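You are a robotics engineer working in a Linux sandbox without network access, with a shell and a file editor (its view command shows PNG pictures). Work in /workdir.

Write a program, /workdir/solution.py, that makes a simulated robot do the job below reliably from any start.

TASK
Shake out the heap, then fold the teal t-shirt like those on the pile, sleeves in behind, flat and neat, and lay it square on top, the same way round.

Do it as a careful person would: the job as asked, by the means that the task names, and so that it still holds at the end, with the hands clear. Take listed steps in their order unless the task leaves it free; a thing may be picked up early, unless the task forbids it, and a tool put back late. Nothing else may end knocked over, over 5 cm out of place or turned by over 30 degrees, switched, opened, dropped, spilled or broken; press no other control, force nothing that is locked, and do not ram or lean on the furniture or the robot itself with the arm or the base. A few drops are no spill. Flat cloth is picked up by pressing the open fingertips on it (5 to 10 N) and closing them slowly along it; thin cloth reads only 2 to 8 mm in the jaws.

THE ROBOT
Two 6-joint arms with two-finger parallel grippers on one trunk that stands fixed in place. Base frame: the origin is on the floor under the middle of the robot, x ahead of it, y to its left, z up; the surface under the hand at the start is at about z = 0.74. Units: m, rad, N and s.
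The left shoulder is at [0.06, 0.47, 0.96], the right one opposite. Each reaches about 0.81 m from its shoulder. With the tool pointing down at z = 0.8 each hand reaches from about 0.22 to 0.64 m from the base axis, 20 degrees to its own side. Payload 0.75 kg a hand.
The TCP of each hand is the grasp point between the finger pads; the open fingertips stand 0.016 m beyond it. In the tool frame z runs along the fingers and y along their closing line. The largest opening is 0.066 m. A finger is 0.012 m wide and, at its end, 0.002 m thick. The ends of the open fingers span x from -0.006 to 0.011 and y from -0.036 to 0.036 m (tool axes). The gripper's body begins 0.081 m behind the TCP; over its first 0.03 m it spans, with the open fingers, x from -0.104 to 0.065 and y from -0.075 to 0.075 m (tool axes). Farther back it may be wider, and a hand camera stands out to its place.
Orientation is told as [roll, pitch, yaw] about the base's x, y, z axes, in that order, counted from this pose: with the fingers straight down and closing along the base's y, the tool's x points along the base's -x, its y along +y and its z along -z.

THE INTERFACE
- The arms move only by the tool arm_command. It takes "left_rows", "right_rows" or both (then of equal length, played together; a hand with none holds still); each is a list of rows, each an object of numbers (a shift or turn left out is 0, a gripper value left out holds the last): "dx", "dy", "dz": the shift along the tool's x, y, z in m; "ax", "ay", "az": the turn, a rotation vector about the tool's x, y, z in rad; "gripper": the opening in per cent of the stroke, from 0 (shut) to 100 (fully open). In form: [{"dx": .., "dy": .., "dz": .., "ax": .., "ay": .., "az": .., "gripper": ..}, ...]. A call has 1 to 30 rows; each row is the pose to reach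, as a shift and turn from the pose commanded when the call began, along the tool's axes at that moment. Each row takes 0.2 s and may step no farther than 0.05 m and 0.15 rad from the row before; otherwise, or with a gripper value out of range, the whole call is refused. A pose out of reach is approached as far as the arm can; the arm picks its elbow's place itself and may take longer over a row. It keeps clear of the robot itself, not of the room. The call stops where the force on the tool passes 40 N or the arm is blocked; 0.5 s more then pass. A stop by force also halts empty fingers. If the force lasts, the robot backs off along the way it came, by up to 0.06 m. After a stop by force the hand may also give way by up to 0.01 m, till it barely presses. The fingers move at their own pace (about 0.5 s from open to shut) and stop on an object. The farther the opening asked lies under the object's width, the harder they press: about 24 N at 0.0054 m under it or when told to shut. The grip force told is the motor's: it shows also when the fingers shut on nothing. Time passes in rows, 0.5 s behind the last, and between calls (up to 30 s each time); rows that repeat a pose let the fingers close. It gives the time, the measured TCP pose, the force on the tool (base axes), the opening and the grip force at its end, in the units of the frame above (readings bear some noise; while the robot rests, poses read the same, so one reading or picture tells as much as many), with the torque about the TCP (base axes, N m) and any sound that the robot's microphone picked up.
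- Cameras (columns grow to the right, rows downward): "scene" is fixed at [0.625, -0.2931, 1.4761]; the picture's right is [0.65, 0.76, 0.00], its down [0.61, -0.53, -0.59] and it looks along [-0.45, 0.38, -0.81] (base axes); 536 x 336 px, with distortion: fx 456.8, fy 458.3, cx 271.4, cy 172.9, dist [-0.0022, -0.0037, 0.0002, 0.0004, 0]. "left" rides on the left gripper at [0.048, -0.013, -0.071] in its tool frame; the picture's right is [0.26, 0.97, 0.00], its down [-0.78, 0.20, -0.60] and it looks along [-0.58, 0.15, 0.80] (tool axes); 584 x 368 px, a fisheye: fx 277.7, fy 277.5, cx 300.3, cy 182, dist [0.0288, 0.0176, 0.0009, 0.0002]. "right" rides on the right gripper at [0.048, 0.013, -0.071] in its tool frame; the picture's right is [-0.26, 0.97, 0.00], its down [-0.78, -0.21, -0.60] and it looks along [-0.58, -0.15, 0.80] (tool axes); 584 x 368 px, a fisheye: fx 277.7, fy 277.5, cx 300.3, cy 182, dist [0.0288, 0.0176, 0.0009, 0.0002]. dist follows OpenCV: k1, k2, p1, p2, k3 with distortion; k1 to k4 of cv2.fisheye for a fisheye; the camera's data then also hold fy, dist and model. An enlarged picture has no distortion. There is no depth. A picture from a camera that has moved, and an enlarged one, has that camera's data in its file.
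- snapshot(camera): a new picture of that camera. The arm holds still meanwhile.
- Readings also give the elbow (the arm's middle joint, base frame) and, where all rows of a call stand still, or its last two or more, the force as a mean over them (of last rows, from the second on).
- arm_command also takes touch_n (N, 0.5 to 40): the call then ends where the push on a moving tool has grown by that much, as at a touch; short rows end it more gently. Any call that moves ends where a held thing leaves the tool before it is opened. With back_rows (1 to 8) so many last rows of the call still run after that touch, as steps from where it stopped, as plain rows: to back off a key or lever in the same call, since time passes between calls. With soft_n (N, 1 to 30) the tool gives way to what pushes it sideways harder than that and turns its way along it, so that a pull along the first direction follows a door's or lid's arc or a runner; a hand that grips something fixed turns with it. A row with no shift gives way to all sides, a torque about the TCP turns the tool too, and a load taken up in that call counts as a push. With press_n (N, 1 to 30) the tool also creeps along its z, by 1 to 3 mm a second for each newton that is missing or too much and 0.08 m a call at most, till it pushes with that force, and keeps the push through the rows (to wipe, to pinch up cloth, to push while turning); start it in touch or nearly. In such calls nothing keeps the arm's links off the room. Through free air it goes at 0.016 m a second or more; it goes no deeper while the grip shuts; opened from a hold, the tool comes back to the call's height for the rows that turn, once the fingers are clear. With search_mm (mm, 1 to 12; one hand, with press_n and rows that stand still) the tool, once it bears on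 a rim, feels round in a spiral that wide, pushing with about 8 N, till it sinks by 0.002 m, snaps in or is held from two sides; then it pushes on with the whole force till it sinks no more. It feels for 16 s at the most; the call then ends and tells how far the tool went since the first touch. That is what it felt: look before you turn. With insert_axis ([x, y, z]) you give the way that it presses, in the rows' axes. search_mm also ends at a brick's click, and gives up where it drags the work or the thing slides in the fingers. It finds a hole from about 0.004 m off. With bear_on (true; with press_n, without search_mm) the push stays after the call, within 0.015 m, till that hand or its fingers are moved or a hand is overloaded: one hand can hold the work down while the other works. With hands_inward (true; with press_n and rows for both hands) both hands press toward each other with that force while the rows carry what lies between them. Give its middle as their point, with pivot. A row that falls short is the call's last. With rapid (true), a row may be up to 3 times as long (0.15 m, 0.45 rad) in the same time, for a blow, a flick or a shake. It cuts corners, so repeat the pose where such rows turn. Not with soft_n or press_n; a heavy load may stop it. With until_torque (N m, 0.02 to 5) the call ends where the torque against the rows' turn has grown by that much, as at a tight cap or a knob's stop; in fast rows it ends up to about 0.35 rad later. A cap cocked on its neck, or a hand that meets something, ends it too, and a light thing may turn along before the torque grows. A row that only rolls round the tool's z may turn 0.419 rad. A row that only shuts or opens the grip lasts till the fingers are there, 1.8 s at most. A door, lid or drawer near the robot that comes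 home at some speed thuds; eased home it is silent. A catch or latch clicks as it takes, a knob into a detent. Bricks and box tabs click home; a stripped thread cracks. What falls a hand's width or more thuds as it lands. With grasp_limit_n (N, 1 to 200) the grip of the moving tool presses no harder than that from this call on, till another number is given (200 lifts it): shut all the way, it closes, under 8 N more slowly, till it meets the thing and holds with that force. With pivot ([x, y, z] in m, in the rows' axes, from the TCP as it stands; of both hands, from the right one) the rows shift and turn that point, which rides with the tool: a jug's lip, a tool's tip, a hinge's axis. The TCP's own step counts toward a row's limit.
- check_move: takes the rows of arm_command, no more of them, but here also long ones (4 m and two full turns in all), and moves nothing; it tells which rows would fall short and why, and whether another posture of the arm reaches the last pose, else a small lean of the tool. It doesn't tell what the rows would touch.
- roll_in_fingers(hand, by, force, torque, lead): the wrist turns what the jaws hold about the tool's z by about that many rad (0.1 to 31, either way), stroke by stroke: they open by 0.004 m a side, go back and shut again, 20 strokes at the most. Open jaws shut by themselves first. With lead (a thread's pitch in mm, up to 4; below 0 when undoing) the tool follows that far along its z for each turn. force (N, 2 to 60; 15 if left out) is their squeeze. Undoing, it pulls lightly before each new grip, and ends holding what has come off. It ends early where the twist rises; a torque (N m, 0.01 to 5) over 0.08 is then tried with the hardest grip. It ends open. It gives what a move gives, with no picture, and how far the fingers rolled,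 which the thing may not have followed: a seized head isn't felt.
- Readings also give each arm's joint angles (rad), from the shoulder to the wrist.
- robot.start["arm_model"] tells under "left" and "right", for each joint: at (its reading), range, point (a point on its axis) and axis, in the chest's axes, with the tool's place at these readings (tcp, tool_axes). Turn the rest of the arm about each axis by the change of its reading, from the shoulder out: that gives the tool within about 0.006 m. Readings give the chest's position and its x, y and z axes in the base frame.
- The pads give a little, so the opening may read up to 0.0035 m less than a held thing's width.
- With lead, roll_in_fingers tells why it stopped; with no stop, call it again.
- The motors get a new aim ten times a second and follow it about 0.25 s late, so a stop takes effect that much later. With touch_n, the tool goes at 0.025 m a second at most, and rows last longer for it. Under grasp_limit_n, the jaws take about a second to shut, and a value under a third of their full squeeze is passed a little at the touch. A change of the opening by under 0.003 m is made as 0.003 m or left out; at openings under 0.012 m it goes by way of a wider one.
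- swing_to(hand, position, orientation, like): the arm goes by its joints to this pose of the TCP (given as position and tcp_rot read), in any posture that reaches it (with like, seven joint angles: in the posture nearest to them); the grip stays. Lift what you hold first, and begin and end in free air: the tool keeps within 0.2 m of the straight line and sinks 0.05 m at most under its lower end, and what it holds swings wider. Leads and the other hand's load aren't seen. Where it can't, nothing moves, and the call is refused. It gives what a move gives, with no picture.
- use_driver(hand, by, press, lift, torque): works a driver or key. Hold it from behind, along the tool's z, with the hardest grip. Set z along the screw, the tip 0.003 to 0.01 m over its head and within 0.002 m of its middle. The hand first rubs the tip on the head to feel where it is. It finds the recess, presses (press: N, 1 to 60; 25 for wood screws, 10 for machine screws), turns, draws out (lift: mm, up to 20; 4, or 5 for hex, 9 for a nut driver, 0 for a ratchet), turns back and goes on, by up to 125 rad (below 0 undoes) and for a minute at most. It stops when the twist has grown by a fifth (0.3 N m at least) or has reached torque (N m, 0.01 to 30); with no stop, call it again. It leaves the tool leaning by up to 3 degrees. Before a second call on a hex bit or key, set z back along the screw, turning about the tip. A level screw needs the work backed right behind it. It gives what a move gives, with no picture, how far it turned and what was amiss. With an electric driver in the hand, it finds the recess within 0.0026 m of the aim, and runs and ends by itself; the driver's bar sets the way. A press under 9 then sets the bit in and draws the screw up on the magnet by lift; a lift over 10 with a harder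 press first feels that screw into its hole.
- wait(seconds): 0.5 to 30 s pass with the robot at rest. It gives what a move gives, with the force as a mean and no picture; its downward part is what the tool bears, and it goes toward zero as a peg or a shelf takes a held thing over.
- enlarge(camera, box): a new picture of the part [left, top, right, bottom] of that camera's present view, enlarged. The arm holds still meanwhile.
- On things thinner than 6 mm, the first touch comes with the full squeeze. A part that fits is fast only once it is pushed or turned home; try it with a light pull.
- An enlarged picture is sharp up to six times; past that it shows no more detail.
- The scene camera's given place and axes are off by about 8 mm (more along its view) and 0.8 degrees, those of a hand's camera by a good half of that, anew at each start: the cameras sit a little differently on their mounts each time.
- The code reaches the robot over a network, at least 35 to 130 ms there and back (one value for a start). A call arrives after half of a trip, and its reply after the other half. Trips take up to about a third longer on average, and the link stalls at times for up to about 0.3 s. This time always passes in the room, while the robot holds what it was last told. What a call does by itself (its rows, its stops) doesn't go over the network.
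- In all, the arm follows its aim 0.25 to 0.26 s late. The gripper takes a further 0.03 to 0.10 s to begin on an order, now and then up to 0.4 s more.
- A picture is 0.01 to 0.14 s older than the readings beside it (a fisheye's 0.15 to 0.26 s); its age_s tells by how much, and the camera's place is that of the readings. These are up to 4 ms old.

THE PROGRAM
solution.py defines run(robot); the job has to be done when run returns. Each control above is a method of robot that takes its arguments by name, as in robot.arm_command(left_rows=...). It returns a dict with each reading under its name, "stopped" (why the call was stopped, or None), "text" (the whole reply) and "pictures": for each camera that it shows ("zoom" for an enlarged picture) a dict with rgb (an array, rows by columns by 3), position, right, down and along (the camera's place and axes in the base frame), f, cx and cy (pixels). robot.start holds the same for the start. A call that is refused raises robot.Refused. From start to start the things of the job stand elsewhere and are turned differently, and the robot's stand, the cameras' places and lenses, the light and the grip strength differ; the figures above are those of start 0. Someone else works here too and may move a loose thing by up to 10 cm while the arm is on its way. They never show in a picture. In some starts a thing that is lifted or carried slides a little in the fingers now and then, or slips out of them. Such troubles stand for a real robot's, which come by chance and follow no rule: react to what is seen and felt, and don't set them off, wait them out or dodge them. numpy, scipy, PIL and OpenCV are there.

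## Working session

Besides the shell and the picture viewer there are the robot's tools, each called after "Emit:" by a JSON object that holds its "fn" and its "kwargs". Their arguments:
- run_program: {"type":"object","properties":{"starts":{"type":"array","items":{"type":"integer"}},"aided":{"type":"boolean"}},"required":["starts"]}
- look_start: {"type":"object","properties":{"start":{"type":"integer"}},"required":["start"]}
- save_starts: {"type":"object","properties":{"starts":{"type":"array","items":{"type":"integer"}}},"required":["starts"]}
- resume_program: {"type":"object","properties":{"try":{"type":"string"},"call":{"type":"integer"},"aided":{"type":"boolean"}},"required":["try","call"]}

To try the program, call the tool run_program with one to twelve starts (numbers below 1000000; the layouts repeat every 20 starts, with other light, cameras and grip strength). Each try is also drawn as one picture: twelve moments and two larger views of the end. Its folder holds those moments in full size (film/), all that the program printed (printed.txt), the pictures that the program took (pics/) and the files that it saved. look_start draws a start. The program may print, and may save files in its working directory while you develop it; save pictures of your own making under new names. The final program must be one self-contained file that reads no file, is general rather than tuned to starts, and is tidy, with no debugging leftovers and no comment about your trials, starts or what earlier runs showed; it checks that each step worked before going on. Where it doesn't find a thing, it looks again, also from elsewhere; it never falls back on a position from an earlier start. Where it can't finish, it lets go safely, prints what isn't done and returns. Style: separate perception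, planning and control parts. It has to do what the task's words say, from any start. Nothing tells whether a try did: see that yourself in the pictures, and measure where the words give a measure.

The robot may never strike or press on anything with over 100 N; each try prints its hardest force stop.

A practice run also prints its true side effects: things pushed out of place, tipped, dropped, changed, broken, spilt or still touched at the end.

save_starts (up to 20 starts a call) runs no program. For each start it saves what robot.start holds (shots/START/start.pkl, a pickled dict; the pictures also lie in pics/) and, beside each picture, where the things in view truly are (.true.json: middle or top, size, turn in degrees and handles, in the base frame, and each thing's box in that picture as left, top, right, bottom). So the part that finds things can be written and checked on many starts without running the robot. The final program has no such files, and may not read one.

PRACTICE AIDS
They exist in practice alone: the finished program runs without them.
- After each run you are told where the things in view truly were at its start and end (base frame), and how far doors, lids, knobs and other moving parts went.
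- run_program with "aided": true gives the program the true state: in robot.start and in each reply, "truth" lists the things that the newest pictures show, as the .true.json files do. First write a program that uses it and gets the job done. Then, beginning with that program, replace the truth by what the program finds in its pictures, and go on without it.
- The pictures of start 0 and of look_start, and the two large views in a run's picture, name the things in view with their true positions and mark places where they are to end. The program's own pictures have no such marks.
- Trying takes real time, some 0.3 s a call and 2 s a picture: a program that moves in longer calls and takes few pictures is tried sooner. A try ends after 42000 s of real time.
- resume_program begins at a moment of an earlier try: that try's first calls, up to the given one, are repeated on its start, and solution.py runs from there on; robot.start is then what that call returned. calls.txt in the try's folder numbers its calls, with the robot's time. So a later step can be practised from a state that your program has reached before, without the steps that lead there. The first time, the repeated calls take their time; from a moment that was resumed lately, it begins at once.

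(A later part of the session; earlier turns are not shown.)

```bash
cd /workdir; ls; ls runs; wc -l src/*.py dev/*.py; cat src/10_kin.py
```

```text
__pycache__
dev
m.png
m16.png
pics
runs
shots
solution.py
src
start0
002_start1
003_start5
004_start10
004_start16
004_start5
004_start7
005_start10
005_start2
005_start5
006_start10
006_start16
006_start5
006_start7
007_start5
008_start5
009_start5
  144 src/10_kin.py
  206 src/15_vision.py
  169 src/20_control.py
   51 src/30_look.py
   38 dev/base0.py
   98 dev/cal1.py
   25 dev/choose_cal.py
   24 dev/choose_views.py
   68 dev/e.py
   19 dev/e1.py
   56 dev/harness.py
   31 dev/kin.py
   58 dev/lib1.py
   11 dev/mont.py
   13 dev/sag.py
   23 dev/viz.py
 1034 total
import cv2
import numpy as np
from scipy import ndimage
from scipy.optimize import least_squares
from scipy.spatial import cKDTree
from scipy.spatial.transform import Rotation

TABLE_Z = 0.74
HANDS = ("left", "right")


class Trouble(Exception):
    """A step did not work out."""


# ======================================================================================
# Geometry and kinematics
# ======================================================================================

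TOOL_DOWN = np.diag([-1.0, 1.0, -1.0])
TIP = 0.016  # the fingertips stand this far beyond the TCP
UP = np.array([0.0, 0.0, 1.0])


def unit(v):
    v = np.asarray(v, float)
    return v / max(np.linalg.norm(v), 1e-12)


def heading(v):
    return float(np.arctan2(v[1], v[0]))


def direction(angle):
    return np.array([np.cos(angle), np.sin(angle)])


def normal(v):
    """The plane vector v turned a quarter turn to the left."""
    return np.array([-v[1], v[0]])


def wrap(angle, period=2 * np.pi):
    return (angle + period / 2) % period - period / 2


def above(xy, height):
    return np.array([xy[0], xy[1], TABLE_Z + height])


def rot_y(a):
    c, s = np.cos(a), np.sin(a)
    return np.array([[c, 0, s], [0, 1, 0], [-s, 0, c]])


def rot_z(a):
    c, s = np.cos(a), np.sin(a)
    return np.array([[c, -s, 0], [s, c, 0], [0, 0, 1]])


def rot_about(vector):
    return cv2.Rodrigues(np.asarray(vector, float))[0]


def rot_vector(matrix):
    return Rotation.from_matrix(matrix).as_rotvec()


def tool_axes(yaw, lean=0.0):
    """Fingers down, leaning toward the heading yaw, closing level and across it."""
    return rot_z(yaw) @ rot_y(-lean) @ TOOL_DOWN


class Linkage:
    """Forward and inverse kinematics of one arm."""

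    UPPER, CRANK, FOREARM, HAND = 0.3, 0.06, 0.3, 0.1997
    JOINTS = [0, 1, 3, 4, 5, 6]  # the readings that belong to real joints
    LOW = np.array([-2.9, -1.7, 0.5, -2.6, 0.12, -2.95])
    HIGH = np.array([2.9, 1.18, 3.0, 2.6, 2.08, 2.95])

    def __init__(self, hand):
        self.sense = -1.0 if hand == "left" else 1.0
        self.shoulder = np.array([0.06, -0.47 * self.sense, 0.96])

    def frames(self, q):
        """Elbow, wrist, TCP and tool axes at the joint angles q."""
        upper = rot_z(self.sense * q[0]) @ rot_y(q[1])
        elbow = self.shoulder + upper @ [self.CRANK, 0, self.UPPER]
        fore = upper @ rot_y(q[2])
        wrist = elbow + fore[:, 2] * self.FOREARM
        axes = fore @ rot_z(self.sense * q[3]) @ rot_y(q[4]) @ rot_z(self.sense * q[5])
        return elbow, wrist, wrist + axes[:, 2] * self.HAND, axes

    def forward(self, q):
        return self.frames(q)[2:]

    def inverse(self, position, axes):
        w = position - axes[:, 2] * self.HAND - self.shoulder
        upper, crank = np.hypot(self.UPPER, self.CRANK), np.arctan2(self.CRANK, self.UPPER)
        cosine = (w @ w - upper ** 2 - self.FOREARM ** 2) / (2 * upper * self.FOREARM)
        bend = np.arccos(np.clip(cosine, -1, 1))
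        rise = np.arctan2(np.hypot(w[0], w[1]), w[2]) - np.arctan2(
            self.FOREARM * np.sin(bend), upper + self.FOREARM * np.cos(bend))
        yaw = heading(w)
        m = (rot_z(yaw) @ rot_y(rise + bend)).T @ axes
        return np.array([self.sense * yaw, rise - crank, bend + crank,
                         self.sense * np.arctan2(m[1, 2], m[0, 2]),
                         np.arccos(np.clip(m[2, 2], -1, 1)),
                         self.sense * np.arctan2(m[2, 1], -m[2, 0])])

    def reaches(self, position, axes):
        q = self.inverse(position, axes)
        return bool(np.all(q > self.LOW) and np.all(q < self.HIGH))

    def lean_to_reach(self, position, axes):
        """The tool axes, leaned away from the shoulder just as far as the position needs."""
        def stretched(candidate):
            q = self.inverse(position, candidate)
            return q[2] < self.LOW[2] or q[4] > self.HIGH[4]

        if not stretched(axes):
            return axes
        outward = unit(position - self.shoulder)
        turn = unit(np.cross(axes[:, 2], outward)) * np.arccos(axes[:, 2] @ outward)
        low, high = 0.0, 1.0
        for _ in range(10):
            middle = (low + high) / 2
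            low, high = (middle, high) if stretched(rot_about(turn * middle) @ axes) else (low, middle)
        return rot_about(turn * high) @ axes

    def sag(self, q):
        """How far the soft shoulder and elbow yield to the weight of the arm."""
        elbow, wrist, tcp, _ = self.frames(q)
        outward = np.append(direction(self.sense * q[0]), 0)
        levers = np.array([(self.shoulder + elbow) / 2, (elbow + wrist) / 2,
                           wrist + 0.45 * (tcp - wrist)]) @ outward
        weights = np.array([7.8, 5.9, 7.4])
        at_shoulder = weights @ (levers - self.shoulder @ outward)
        at_elbow = weights[1:] @ (levers[1:] - elbow @ outward)
        return np.array([0, 0.0034 * at_shoulder, 0.0022 * at_elbow, 0, 0, 0])


LINKAGE = {hand: Linkage(hand) for hand in HANDS}
```

```bash
cd /workdir; cat src/15_vision.py src/20_control.py src/30_look.py
```

```text
# ======================================================================================
# Perception: cameras and their calibration
# ======================================================================================

class Grid:
    """A plan of the table as a picture: rows run toward the robot, columns to its right."""

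    def __init__(self, x_range, y_range, step):
        self.corner, self.step = np.array([x_range[1], y_range[1]]), step
        rows, columns = (np.arange(round((b - a) / step)) for a, b in (x_range, y_range))
        self.xy = (self.corner - step * np.stack(np.meshgrid(rows, columns, indexing="ij"), -1))
        self.shape = self.xy.shape[:2]

    def cells(self, xy):
        return (self.corner - np.asarray(xy)) / self.step

    def points(self, cells):
        return self.corner - np.asarray(cells) * self.step

    def sample(self, values, xy, order=1):
        cells = np.moveaxis(self.cells(xy), -1, 0)
        return ndimage.map_coordinates(values, cells, order=order, mode="nearest")

    def fill(self, polygon):
        mask = np.zeros(self.shape, np.uint8)
        cv2.fillPoly(mask, [np.round(self.cells(polygon)[:, ::-1] * 16).astype(np.int32)], 1, shift=4)
        return mask > 0

    def outline(self, mask):
        contours = cv2.findContours(mask.astype(np.uint8), cv2.RETR_EXTERNAL, cv2.CHAIN_APPROX_NONE)[0]
        return self.points(max(contours, key=cv2.contourArea)[:, 0, ::-1])

    def disc(self, radius):
        size = 2 * max(1, round(radius / self.step)) + 1
        return cv2.getStructuringElement(cv2.MORPH_ELLIPSE, (size, size))

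    def morph(self, mask, operation, radius):
        return cv2.morphologyEx(mask.astype(np.uint8), operation, self.disc(radius)) > 0

    def area(self, mask):
        return float(np.sum(mask)) * self.step ** 2


class View:
    """A picture of a hand camera with the place it was taken from."""

    def __init__(self, hand, joints, picture):
        self.hand, self.joints, self.rgb = hand, joints, picture["rgb"]
        self.focal = np.array([picture["f"], picture.get("fy", picture["f"])])
        self.centre = np.array([picture["cx"], picture["cy"]])
        self.fisheye = picture.get("model") == "fisheye"
        self.distortion = np.array(picture["dist"][:4]) if self.fisheye else None
        u, _, v = np.linalg.svd(np.stack([picture[k] for k in ("right", "down", "along")], 1))
        self.position, self.axes = np.array(picture["position"]), u @ v
        tcp, tool = LINKAGE[hand].forward(joints)
        self.in_tool = tool.T @ (self.position - tcp), tool.T @ self.axes
        self.clear = np.ones(self.rgb.shape[:2], np.uint8)  # 0 where the fingers hide the room

    def place(self, offsets, mount):
        tcp, tool = LINKAGE[self.hand].forward(self.joints + offsets)
        self.position = tcp + tool @ (self.in_tool[0] + mount[3:])
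        self.axes = tool @ rot_about(mount[:3]) @ self.in_tool[1]

    def spread(self, angle):
        return 1 + angle ** 2 * np.polyval(self.distortion[::-1], angle ** 2)

    def project(self, points):
        local = ((points - self.position) @ self.axes).astype(np.float32)
        off_axis = np.hypot(local[..., 0], local[..., 1]) + 1e-9
        angle = np.minimum(np.arctan2(off_axis, local[..., 2]), 1.45)
        radius = angle * self.spread(angle) if self.fisheye else np.tan(angle)
        return (local[..., :2] * (radius / off_axis)[..., None] * self.focal + self.centre).astype(np.float32)

    def rays(self, pixels):
        """Directions of the pixels in the camera's own axes."""
        flat = (np.asarray(pixels, float) - self.centre) / self.focal
        radius = np.linalg.norm(flat, axis=-1) + 1e-12
        angle = np.arctan(radius)
        for _ in range(8 if self.fisheye else 0):
            angle = radius / self.spread(angle)
        return np.concatenate([flat * (np.sin(angle) / radius)[..., None], np.cos(angle)[..., None]], -1)

    def plan(self, grid, height):
        """The picture laid on a level above the table: colours, detail (pixels a metre), pixels."""
        points = np.dstack([grid.xy, np.full(grid.shape, TABLE_Z + height)])
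        pixels = self.project(points)
        seen = cv2.remap(self.clear, pixels, None, cv2.INTER_NEAREST)
        sight = points - self.position
        detail = seen * self.focal[0] * -sight[..., 2] / np.sum(sight ** 2, -1)
        return cv2.remap(self.rgb, pixels, None, cv2.INTER_CUBIC), detail.astype(np.float32), pixels


def clear_of_fingers(views):
    """The pixels that the open fingers leave free: those that are bright in many of the views."""
    brightness = np.percentile([view.rgb.max(-1) for view in views], 70, axis=0)
    bright = (brightness > 0.5 * np.percentile(brightness, 85)).astype(np.uint8)
    bright = cv2.morphologyEx(bright, cv2.MORPH_OPEN, np.ones((5, 5), np.uint8))
    labels = ndimage.label(bright)[0]
    largest = labels == np.argmax(np.bincount(labels[labels > 0]))
    return cv2.erode(ndimage.binary_fill_holes(largest).astype(np.uint8), np.ones((7, 7), np.uint8),
                     borderValue=0)


class Texture:
    """The fine markings of the table and of what lies on it, as one view shows them from above."""

    GRID = Grid((0.2, 1.1), (-0.7, 0.7), 0.002)
    HALF = 10  # half the side of a patch, in cells

    def __init__(self, view):
        self.view = view
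        colours, detail, self.pixels = view.plan(self.GRID, 0.0)
        seen = (detail > 150).astype(np.float32)
        shades = np.log(colours.astype(np.float32) + 12)
        mean = cv2.GaussianBlur(shades * seen[..., None], (0, 0), 6) / (
            cv2.GaussianBlur(seen, (0, 0), 6)[..., None] + 1e-3)
        self.relief = ((cv2.GaussianBlur(shades, (0, 0), 1.2) - mean) * seen[..., None]).astype(np.float16)
        side = 2 * self.HALF + 1
        self.inside = cv2.erode(seen.astype(np.uint8), np.ones((side, side), np.uint8), borderValue=0)
        grey = self.relief.astype(np.float32).sum(-1)
        strengths = np.sort(cv2.cornerEigenValsAndVecs(grey, 9, 3)[..., :2], -1)
        distinct = (strengths[..., 0] > 0.12 * strengths[..., 1]) & (strengths[..., 0] > 1e-4)
        marks = cv2.goodFeaturesToTrack(grey, 70, 5e-4, 12, blockSize=9,
                                        mask=self.inside * distinct.astype(np.uint8))
        self.marks = [] if marks is None else marks[:, 0].astype(int)
        wood = is_wood(colours).astype(np.float32)
        self.on_wood = cv2.blur(wood, (side, side)) > 0.7

    def matches(self, other, reach):
        """For marks found again in the other view: both rays, and whether the mark is on the table."""
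        half, found = self.HALF, []
        for x, y in self.marks:
            left, top = max(0, x - reach - half), max(0, y - reach - half)
            window = np.s_[top:y + reach + half + 1, left:x + reach + half + 1]
            inside = other.inside[window][half:-half, half:-half]
            if not inside.any():
                continue
            patch = self.relief[y - half:y + half + 1, x - half:x + half + 1]
            score = inside * cv2.matchTemplate(other.relief[window].astype(np.float32),
                                               patch.astype(np.float32), cv2.TM_CCOEFF_NORMED)
            _, best, _, (i, j) = cv2.minMaxLoc(score)
            if best < 0.75 or min(i, j) < 1 or inside[j - 1:j + 2, i - 1:i + 2].sum() < 9:
                continue
            fine = [(c - a) / (2 * (2 * b - a - c) + 1e-6)
                    for a, b, c in (score[j - 1:j + 2, i], score[j, i - 1:i + 2])]
            score[max(0, j - 5):j + 6, max(0, i - 5):i + 6] = 0
            if score.max() < best - 0.1:
                cell = [[top + half + j + fine[0]], [left + half + i + fine[1]]]
                pixel = [ndimage.map_coordinates(other.pixels[..., k], cell, order=1)[0] for k in (0, 1)]
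                found.append([*self.view.rays(self.pixels[y, x]), *other.view.rays(pixel),
                              self.on_wood[y, x]])
        return found


def calibrate(views):
    """Joint offsets and camera mount of each arm that make the views agree, and the share that do."""
    spread = np.tile([0.012, 0.012, 0.012, 0.04, 0.025, 0.04] + [0.005] * 3 + [0.004] * 3, 2)

    def split(values):
        return {hand: (part[:6], part[6:]) for hand, part in zip(HANDS, values.reshape(2, 12))}

    def disagreement(values):
        errors = split(values)
        for view in views:
            view.place(*errors[view.hand])
        positions = np.array([view.position for view in views])
        axes = np.array([view.axes for view in views])
        spots, slopes, ranges = [], [], []
        for index, rays in ((pairs[:, 0], matches[:, :3]), (pairs[:, 1], matches[:, 3:6])):
            sight = np.einsum("nij,nj->ni", axes[index], rays)
            length = (TABLE_Z - positions[index, 2]) / sight[:, 2]
            spots.append(positions[index, :2] + sight[:, :2] * length[:, None])
            slopes.append(sight[:, :2] / sight[:, 2:])
            ranges.append(-length / sight[:, 2])
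        gap = (spots[0] - spots[1]) * (2 * views[0].focal[0] / (ranges[0] + ranges[1]))[:, None]
        parallax = slopes[0] - slopes[1]
        parallax /= np.linalg.norm(parallax, axis=1, keepdims=True) + 1e-9
        return np.array([gap[:, 0] * parallax[:, 1] - gap[:, 1] * parallax[:, 0],
                         np.sum(gap * parallax, 1) * matches[:, 6]])

    values = np.zeros(24)
    for reach, tolerances in ((45, (12, 6, 3, 2)), (14, (2, 1, 0.7))):
        textures = [Texture(view) for view in views]
        found = [[i, j, *match] for j, b in enumerate(textures) for i, a in enumerate(textures[:j])
                 for match in a.matches(b, reach)]
        if len(found) < 40:
            return split(values), 0.0
        pairs, matches = np.array(found)[:, :2].astype(int), np.array(found)[:, 2:]
        for tolerance in np.repeat(tolerances, 3):
            weights = 1 / np.sqrt(tolerance ** 2 + np.sum(disagreement(values) ** 2, 0))
            values = least_squares(lambda v: np.append(disagreement(v) * weights, v / spread),
                                   values, x_scale=spread, max_nfev=3).x
        agreeing = np.mean(np.hypot(*disagreement(values)) < 2)
    return split(values), float(agreeing)


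def is_teal(rgb):
    red, green, blue = np.moveaxis(rgb.astype(np.float32), -1, 0)
    return np.minimum(green, 1.15 * blue) > 1.25 * red + 3


def is_wood(rgb):
    red, green, blue = np.moveaxis(rgb.astype(np.float32), -1, 0)
    return (red > 1.22 * blue) & (green > 0.68 * red) & (red > 0.92 * green) & (red > 50)


# ======================================================================================
# Control
# ======================================================================================

FRICTION_LAG = np.array([0.0034, 0.0107, 0.0075, 0.002, 0.001, 0.006])
STROKE = 0.066


class Arm:
    """What is known of one arm: its calibration, its readings and its last command."""

    def __init__(self, hand):
        self.hand = hand
        self.linkage = LINKAGE[hand]
        self.offsets = np.zeros(6)  # true joint angles less the readings
        self.mount = np.zeros(6)  # turn and shift of the camera on its mount
        self.lag = np.zeros(6)  # how far the joints trail their aim
        self.joints = self.width = self.force = None
        self.command = None  # commanded TCP position and axes, in the terms of the readings
        self.sure = False  # whether the command is known rather than guessed
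        self.goal = None  # the true pose that the command stands for

    def read(self, reply):
        self.joints = np.array(reply[self.hand + "_joint angles"])[Linkage.JOINTS]
        self.width = reply[self.hand + "_width"]
        self.force = np.array(reply[self.hand + "_wrist_force"])

    def pose(self):
        return self.linkage.forward(self.joints + self.offsets)

    def tip(self):
        position, axes = self.pose()
        return position + TIP * axes[:, 2]

    def guess_command(self):
        self.command = self.linkage.forward(self.joints - self.linkage.sag(self.joints) + self.lag)
        self.goal = self.pose()

    def commands_for(self, poses):
        """Commands that take the true TCP through the poses, allowing for sag and friction."""
        previous, commands = self.linkage.inverse(*self.goal), []
        for pose in poses:
            q = self.linkage.inverse(*pose)
            self.lag = np.clip(self.lag + q - previous, -FRICTION_LAG, FRICTION_LAG)
            previous = q
            commands.append(self.linkage.forward(q - self.offsets - self.linkage.sag(q) + self.lag))
        return commands


def step_between(a, b):
    """Shift and turn from the pose a to the pose b, along the axes of a."""
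    return a[1].T @ (b[0] - a[0]), rot_vector(a[1].T @ b[1])


def pose_between(a, b, share):
    return a[0] + share * (b[0] - a[0]), a[1] @ rot_about(share * step_between(a, b)[1])


def sample_paths(arms, paths, speed, turn_rate):
    """Poses, one a row, that lead the fingertips of the hands through their waypoints in step.

    A waypoint is (fingertip position, tool axes); axes of None keep those before.
    """
    fine = {}
    for hand, waypoints in paths.items():
        position, axes = arms[hand].goal
        tip = position + TIP * axes[:, 2]
        fine[hand] = [(position, axes)]
        for next_tip, next_axes in waypoints:
            next_axes = axes if next_axes is None else next_axes
            turn = rot_vector(axes.T @ next_axes)
            for share in np.linspace(0, 1, 13 if len(waypoints) < 6 else 5)[1:]:
                point = tip + share * (next_tip - tip)
                wanted = axes @ rot_about(turn * share)
                leaned = LINKAGE[hand].lean_to_reach(point - TIP * wanted[:, 2], wanted)
                leaned = LINKAGE[hand].lean_to_reach(point - TIP * leaned[:, 2], leaned)
                fine[hand].append((point - TIP * leaned[:, 2], leaned))
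            tip, axes = np.asarray(next_tip, float), next_axes
    cost = np.max([[max(np.linalg.norm(b[0] - a[0]) / speed,
                        np.linalg.norm(rot_vector(a[1].T @ b[1])) / turn_rate)
                    for a, b in zip(poses, poses[1:])] for poses in fine.values()], axis=0)
    clock = np.append(0, np.cumsum(cost + 1e-9))
    count = max(1, int(np.ceil(clock[-1] / 0.2)))
    places = np.interp(np.arange(1, count + 1) / count * clock[-1], clock, np.arange(len(clock)))
    spans = np.minimum(places.astype(int), len(clock) - 2)
    return {hand: [pose_between(poses[i], poses[i + 1], place - i) for i, place in zip(spans, places)]
            for hand, poses in fine.items()}


class Body:
    """Moves the hands in true base coordinates."""

    def __init__(self, robot):
        self.robot = robot
        self.arms = {hand: Arm(hand) for hand in HANDS}
        self.read(robot.start)
        for arm in self.arms.values():
            arm.guess_command()

    def read(self, reply):
        for arm in self.arms.values():
            arm.read(reply)

    def send(self, rows, **options):
        """Plays rows; tells whether they ran to their end."""
        reply = self.robot.arm_command(**{hand + "_rows": r for hand, r in rows.items()}, **options)
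        self.read(reply)
        whole = not reply["stopped"] and "as far as the arm can" not in reply["text"]
        exact = whole and "press_n" not in options
        for hand in rows:
            arm = self.arms[hand]
            if not (exact and arm.sure):
                arm.guess_command()
            arm.sure = exact and (arm.sure or arm.tip()[2] > TABLE_Z + 0.015)
        return whole

    def play(self, poses, opening=None, rapid=False):
        """Takes the TCPs through the poses, one a row; a step too long for a row is split."""
        waiting = {hand: self.arms[hand].commands_for(path) for hand, path in poses.items()}
        longest = np.array([0.049, 0.147]) * (3 if rapid else 1)
        while any(waiting.values()):
            rows = {hand: [] for hand in poses}
            origins = {hand: self.arms[hand].command for hand in poses}
            for _ in range(30):
                if not any(waiting.values()):
                    break
                parts = int(np.ceil(1e-6 + max(
                    np.max(np.linalg.norm(step_between(self.arms[hand].command, queue[0]), axis=1) / longest)
                    for hand, queue in waiting.items())))
                for hand, queue in waiting.items():
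                    arm = self.arms[hand]
                    arm.command = queue.pop(0) if parts == 1 else pose_between(arm.command, queue[0], 1 / parts)
                    step = np.concatenate(step_between(origins[hand], arm.command))
                    rows[hand].append(dict(zip(("dx", "dy", "dz", "ax", "ay", "az"), map(float, step))))
            for hand in poses:
                self.arms[hand].goal = poses[hand][-1]
                if opening and hand in opening:
                    rows[hand][0]["gripper"] = 100 * opening[hand] / STROKE
            if not self.send(rows, **({"rapid": True} if rapid else {})):
                raise Trouble("an arm was stopped on its way")

    def move(self, paths, speed=0.2, opening=None, rest=0):
        """Leads the fingertips through waypoints, both hands in step, and rests for some rows."""
        rapid = speed > 0.22
        poses = sample_paths(self.arms, paths, speed, 1.9 if rapid else 0.64)
        self.play({hand: path + [path[-1]] * rest for hand, path in poses.items()}, opening, rapid)

    def travel(self, goals, opening=None, rest=0):
        """Brisk move of empty hands, each by its joints to one pose, never lower than its ends."""
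        paths = {}
        for hand, (tip, axes) in goals.items():
            linkage, start = LINKAGE[hand], self.arms[hand].goal
            axes = linkage.lean_to_reach(tip - TIP * axes[:, 2], axes)
            ends = linkage.inverse(*start), linkage.inverse(tip - TIP * axes[:, 2], axes)
            paths[hand] = [tip_pose(*linkage.forward(q)) for q in np.linspace(*ends, 9)[1:]]
            for point, _ in paths[hand]:
                point[2] = max(point[2], min(tip[2], tip_pose(*start)[0][2]))
        self.move(paths, 0.5, opening, rest)

    def grip(self, hands, width):
        self.send({hand: [{"gripper": 100 * width / STROKE}] for hand in hands})

    def wait(self, seconds):
        self.read(self.robot.wait(seconds=seconds))

    def picture(self, hand):
        return View(hand, self.arms[hand].joints, self.robot.snapshot(camera=hand)["pictures"][hand])


CALIBRATION_POSTURES = np.array([
    [0.70, 0.40, 0.70, 0.10, 1.95, 0.66], [0.23, -0.34, 1.33, 0.37, 1.85, 1.88],
    [0.72, 0.50, 1.16, -0.44, 1.21, 2.50], [0.48, 0.62, 1.00, 0.69, 1.43, -0.11],
    [0.95, 0.30, 1.50, -0.46, 0.90, -0.78], [0.57, 0.27, 1.32, 0.00, 1.30, -2.31],
    [0.34, -0.09, 1.80, -0.38, 0.92, -2.00], [0.10, 0.00, 1.40, 0.00, 1.60, -0.60]])


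class Eyes:
    def __init__(self, body):
        self.body = body
        self.clear = {}

    def take(self, hand):
        view = self.body.picture(hand)
        view.place(self.body.arms[hand].offsets, self.body.arms[hand].mount)
        view.clear = self.clear.get(hand, view.clear)
        return view

    def calibrate(self):
        body, views = self.body, []
        body.travel({hand: parked(hand) for hand in HANDS})
        for hand in HANDS:
            own = []
            for pose in [overlook(hand)] + [tip_pose(*LINKAGE[hand].forward(q)) for q in CALIBRATION_POSTURES]:
                body.travel({hand: pose}, rest=3)
                own.append(self.take(hand))
            body.travel({hand: parked(hand)})
            self.clear[hand] = clear_of_fingers(own)
            for view in own:
                view.clear = self.clear[hand]
            views += own
        errors, agreeing = calibrate(views)
        for hand, arm in body.arms.items():
            arm.offsets, arm.mount = errors[hand]
            arm.goal = arm.pose()
        return views, agreeing


def tip_pose(position, axes):
    return position + TIP * axes[:, 2], axes


def parked(hand):
    return np.array([0.3, -0.45 * LINKAGE[hand].sense, 1.12]), tool_axes(0.0)


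def overlook(hand):
    position, yaw = {"left": ([0.27, 0.08, 1.38], 1.5), "right": ([0.27, -0.22, 1.39], -1.55)}[hand]
    return tip_pose(np.array(position), LINKAGE[hand].lean_to_reach(np.array(position), tool_axes(yaw)))
```

```bash
cd /workdir; cat dev/harness.py dev/lib1.py dev/b.sh dev/show.sh dev/mont.py; ls runs/009_start5
```

```text
# ---- development harness ----
import os, pickle, time, json, traceback
np.set_printoptions(precision=3, suppress=True, linewidth=200)
class Rec:
    def __init__(s, robot, n0=0):
        s._r=robot; s.start=robot.start; s.Refused=robot.Refused; s.n=n0; s.f=open('log.txt','w'); s.clock=0; s.t0=time.time(); s.truth=robot.start.get('truth'); s.pf=open('log.pkl','wb')
    def __getattr__(s,name):
        def f(**k):
            t=time.time(); o=getattr(s._r,name)(**k); s.n+=1; s.clock=o.get('clock',s.clock)
            if o.get('truth'): s.truth=o['truth']
            hs=[h for h in HANDS if h+'_rows' in k]
            line=f"{s.n} {name} t={s.clock} real={time.time()-t:.0f} "+' '.join(f"{a}={v}" for a,v in k.items() if 'rows' not in a)+(f" STOP={o['stopped']}" if o.get('stopped') else '')
            for h in hs: line+=f" | {h[0]} n={len(k[h+'_rows'])} {o[h+'_position']} F={o[h+'_wrist_force']} w={o[h+'_width']}"
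            extra=[l for l in o['text'].split('\n') if not l.startswith(('clock','left_','right_','chest','left joints','right joints','taken'))]
            s.f.write(line+' '+' ; '.join(extra)+'\n'); s.f.flush()
            pickle.dump((s.n,name,k,{a:v for a,v in o.items() if a not in('pictures','text')}),s.pf); s.pf.flush()
            return o
        return f
    def note(s,*a): s.f.write('  # '+' '.join(str(x) for x in a)+'\n'); s.f.flush()
    def shirt(s):
        for t in s.truth or []:
            if t['name']=='teal t-shirt': return t
def checkpoint(obj,body):
    r=body.robot; body.robot=None
    pickle.dump({'arms':{h:{k:v for k,v in a.__dict__.items() if k!='linkage'} for h,a in body.arms.items()},'obj':obj},open(f'state_{r.n}.pkl','wb')); body.robot=r; r.note('checkpoint',r.n)
def restore(robot,run,n):
    d=pickle.load(open(f'/workdir/runs/{run}/state_{n}.pkl','rb')); body=Body.__new__(Body); body.robot=Rec(robot,n); body.arms={h:Arm(h) for h in HANDS}
    for h in HANDS: body.arms[h].__dict__.update(d['arms'][h])
    return body,d['obj']
DG=Grid((0.14,0.94),(-0.68,0.52),0.002)
def mosaic(views,grid=DG,height=0.004):
    acc=0;w=0
    for v in views:
        c,d,_=v.plan(grid,height); d=(d/300)**4; acc=acc+c*d[...,None]; w=w+d
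    return (acc/np.maximum(w,1e-9)[...,None]).astype(np.uint8)
def draw(rgb,grid=DG,pts=(),lines=(),text=''):
    im=np.ascontiguousarray(rgb[...,::-1])
    for x in np.arange(-1,1.2,0.1):
        r,c=np.round(grid.cells([x,x])).astype(int)
        if 0<=r<im.shape[0]: im[r,::8]=255; cv2.putText(im,'%.1f'%x,(0,r),0,0.35,(0,255,255))
        if 0<=c<im.shape[1]: im[::8,c]=255; cv2.putText(im,'%.1f'%x,(c,10),0,0.35,(0,255,255))
    for L,col in lines: cv2.polylines(im,[np.round(grid.cells(np.array(L)[:,:2])[:,::-1]).astype(np.int32)],True,col,1)
    for p,col in pts: cv2.circle(im,tuple(int(v) for v in grid.cells(np.array(p[:2]))[::-1]),4,col,1 if col!=(0,0,255) else 2)
    cv2.putText(im,text,(25,im.shape[0]-8),0,0.5,(255,255,255)); return im
def truth_pts(r):
    t=r.shirt()
    return [] if not t else [(p,c) for p,c in zip(t['own_corners']+[t['neck']],[(0,255,0),(0,255,0),(255,0,255),(255,0,255),(0,255,255)])]
def save_views(r,views,tag,**k):
    pickle.dump(([v.__dict__ for v in views],r.truth),open(f'views_{r.n:03d}_{tag}.pkl','wb'))
    cv2.imwrite(f'top_{r.n:03d}_{tag}.jpg',draw(mosaic(views),pts=truth_pts(r)+k.get('pts',[]),lines=k.get('lines',()),text=f'{r.n} {tag}'))
def load_views(path):
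    L,t=pickle.load(open(path,'rb')); out=[]
    for d in L: v=View.__new__(View); v.__dict__.update(d); out.append(v)
    return out,t
PLAN=Grid((0.14,0.94),(-0.66,0.54),0.002)
def level_axes(hand,xy,yaw=None,height=0.0):
    lk=LINKAGE[hand]; rad=heading(np.array(xy)-lk.shoulder[:2])
    yaw=rad if yaw is None else rad+wrap(yaw-rad,np.pi)
    for lean in np.arange(0,0.83,0.04):
        R=tool_axes(yaw,lean)
        if lk.reaches(above(xy,height)-TIP*R[:,2],R): return R
def pinch(body,goals,width=0.05,depth=0.005,nclose=5,hover=0.10,level=0.0):
    body.travel({h:(above(xy,hover),R) for h,(xy,R) in goals.items()},{h:width for h in goals})
    body.move({h:[(above(xy,level-depth),R)] for h,(xy,R) in goals.items()})
    body.robot.note('down',[(body.arms[h].tip(),body.arms[h].force) for h in goals])
    body.send({h:[{'gripper':100*w/STROKE,'dz':0.0011*(i+1)} for i,w in enumerate(np.linspace(width,0,nclose+1)[1:])] for h in goals})
    body.robot.note('pinched',[(body.arms[h].tip(),body.arms[h].width) for h in goals])
def resume(robot,run,n):
    body,clear=restore(robot,run,n); eyes=Eyes(body); eyes.clear=clear; return body.robot,body,eyes
def closeup(body,eyes,tag,hands=HANDS,box=None):
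    V=[]
    for h in hands:
        v=eyes.take(h); 
        c=v.project(np.array([[x,y,0.74] for x in box[:2] for y in box[2:]])); b=[int(max(0,c[:,0].min())),int(max(0,c[:,1].min())),int(min(584,c[:,0].max())),int(min(368,c[:,1].max()))]
        z=View(h,body.arms[h].joints,body.robot.enlarge(camera=h,box=b)['pictures']['zoom']); z.place(body.arms[h].offsets,body.arms[h].mount)
        u,w=np.meshgrid(np.arange(z.rgb.shape[1]),np.arange(z.rgb.shape[0])); z.clear=cv2.remap(v.clear,v.project(z.position+z.rays(np.dstack([u,w]))@z.axes.T),None,cv2.INTER_NEAREST); z.clear[[0,-1]]=0; z.clear[:,[0,-1]]=0
        V.append(z)
    g=Grid(box[:2],box[2:],0.001); pickle.dump(([v.__dict__ for v in V],body.robot.truth),open(f'views_{body.robot.n:03d}_z{tag}.pkl','wb'))
    cv2.imwrite(f'zoom_{body.robot.n:03d}_{tag}.jpg',draw(mosaic(V,g),g,truth_pts(body.robot),text=tag)); return V
def teal_map(views,grid=PLAN,height=0.004):
    votes=0;tot=0
    for v in views:
        c,d,_=v.plan(grid,height); t=is_teal(c); w=is_wood(c); d=(d/300)**2
        votes=votes+t*d; tot=tot+(t+2*w)*d
    return votes>0.5*tot
def shirt_mask(views):
    m=PLAN.morph(teal_map(views),cv2.MORPH_OPEN,0.006); m=ndimage.binary_fill_holes(m); lab,n=ndimage.label(m)
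    best=max(range(1,n+1),key=lambda i:(lab==i).sum()*(PLAN.xy[lab==i].mean(0)[1]<0.15))
    return lab==best
def look(body,eyes,tag,hands=HANDS,**k):
    body.travel({h:overlook(h) for h in hands},{h:STROKE for h in hands},rest=2); V=[eyes.take(h) for h in hands]
    m=shirt_mask(V); save_views(body.robot,V,tag,lines=[(PLAN.outline(m),(255,255,255))]); t=body.robot.shirt() or {}; body.robot.note(tag,'area',round(PLAN.area(m),4),[t.get(k) for k in ('own_corners','neck','lies_open','top_z')]); return V,m
def inset(m,p,d=0.022):
    P=PLAN.xy[m]; near=P[np.linalg.norm(P-p,axis=1)<0.05]; return p+d*unit(near.mean(0)-p)
def shake(body,hands,amp=0.1,n=2):
    poses={}
    for h in hands:
        p,R=body.arms[h].goal; poses[h]=[(p+UP*dz,LINKAGE[h].lean_to_reach(p+UP*dz,R)) for dz in [-amp,-amp,0,0]*n]
    body.play(poses,rapid=True)
def radial(h,xy): return tool_axes(heading(np.array(xy)-LINKAGE[h].shoulder[:2]))
def pull(body,h,a,b,lift=0.05,yaw=None,width=0.04,end=0.015):
    a=np.array(a);b=np.array(b); Ra=level_axes(h,a,yaw); pinch(body,{h:(a,Ra)},width)
    body.move({h:[(above(a,lift),Ra),(above(b,lift),Ra),(above(b,end),Ra)]}); body.grip([h],0.04); body.move({h:[(above(b,0.1),None)]},0.3)
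def stretch(body,most=0.12,force=4):
    a,b=[body.arms[h].goal for h in HANDS]; u=unit((a[0]-b[0])*[1,1,0]); rows={}
    for h,s in (('left',1),('right',-1)):
        d=body.arms[h].command[1].T@u*s*most/2; rows[h]=[dict(dx=float(d[0]*k/4),dy=float(d[1]*k/4),dz=float(d[2]*k/4)) for k in (1,2,3,4)]
    body.send(rows,touch_n=force)
    for h in HANDS: body.arms[h].guess_command()
    d=np.linalg.norm(body.arms['left'].tip()-body.arms['right'].tip()); body.robot.note('span',d); return d
def pair(d,yc,*keys,yaw=None):
    return {h:[(above([x,yc+s*d/2],z),radial(h,[0.42,yc+s*d/2]) if yaw is None else tool_axes(yaw)) for x,z in keys] for h,s in(('left',1),('right',-1))}
#!/bin/bash
cd /workdir; cat src/[0-9]*.py dev/harness.py "$1" > solution.py; python3 -m py_compile solution.py && echo built
cd /workdir; date; d=$(ls -d runs/* | tail -1); grep -v 'snapshot\|enlarge' $d/log.txt | cut -c1-${2:-200} | tail -${1:-30}; python3 dev/mont.py 3 1 "$d/zoom*" "$d/top*" "$d/pics/*scene.png"
import cv2,sys,glob,numpy as np
# usage: mont.py cols scale patterns...
cols=int(sys.argv[1]); sc=float(sys.argv[2]); F=[f for p in sys.argv[3:] for f in sorted(glob.glob(p))]
I=[]
for f in F:
    im=cv2.imread(f); im=cv2.resize(im,None,fx=sc,fy=sc,interpolation=cv2.INTER_AREA if sc<1 else cv2.INTER_CUBIC)
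    if 'start' in f: cv2.putText(im,f.split('start')[1].split('/')[0],(im.shape[1]-50,im.shape[0]-8),0,0.5,(0,255,255))
    I.append(im)
h=max(i.shape[0] for i in I); w=max(i.shape[1] for i in I); R=-(-len(I)//cols); out=np.zeros((R*h,cols*w,3),np.uint8)
for k,i in enumerate(I): out[k//cols*h:k//cols*h+i.shape[0],k%cols*w:k%cols*w+i.shape[1]]=i
cv2.imwrite('m.png',out); print(len(I),out.shape)
calls.txt
film
film.png
log.pkl
log.txt
pics
printed.txt
solution.py
state_119.pkl
top_115_hem.jpg
views_115_hem.pkl
views_119_zhem.pkl
zoom_119_hem.jpg
```

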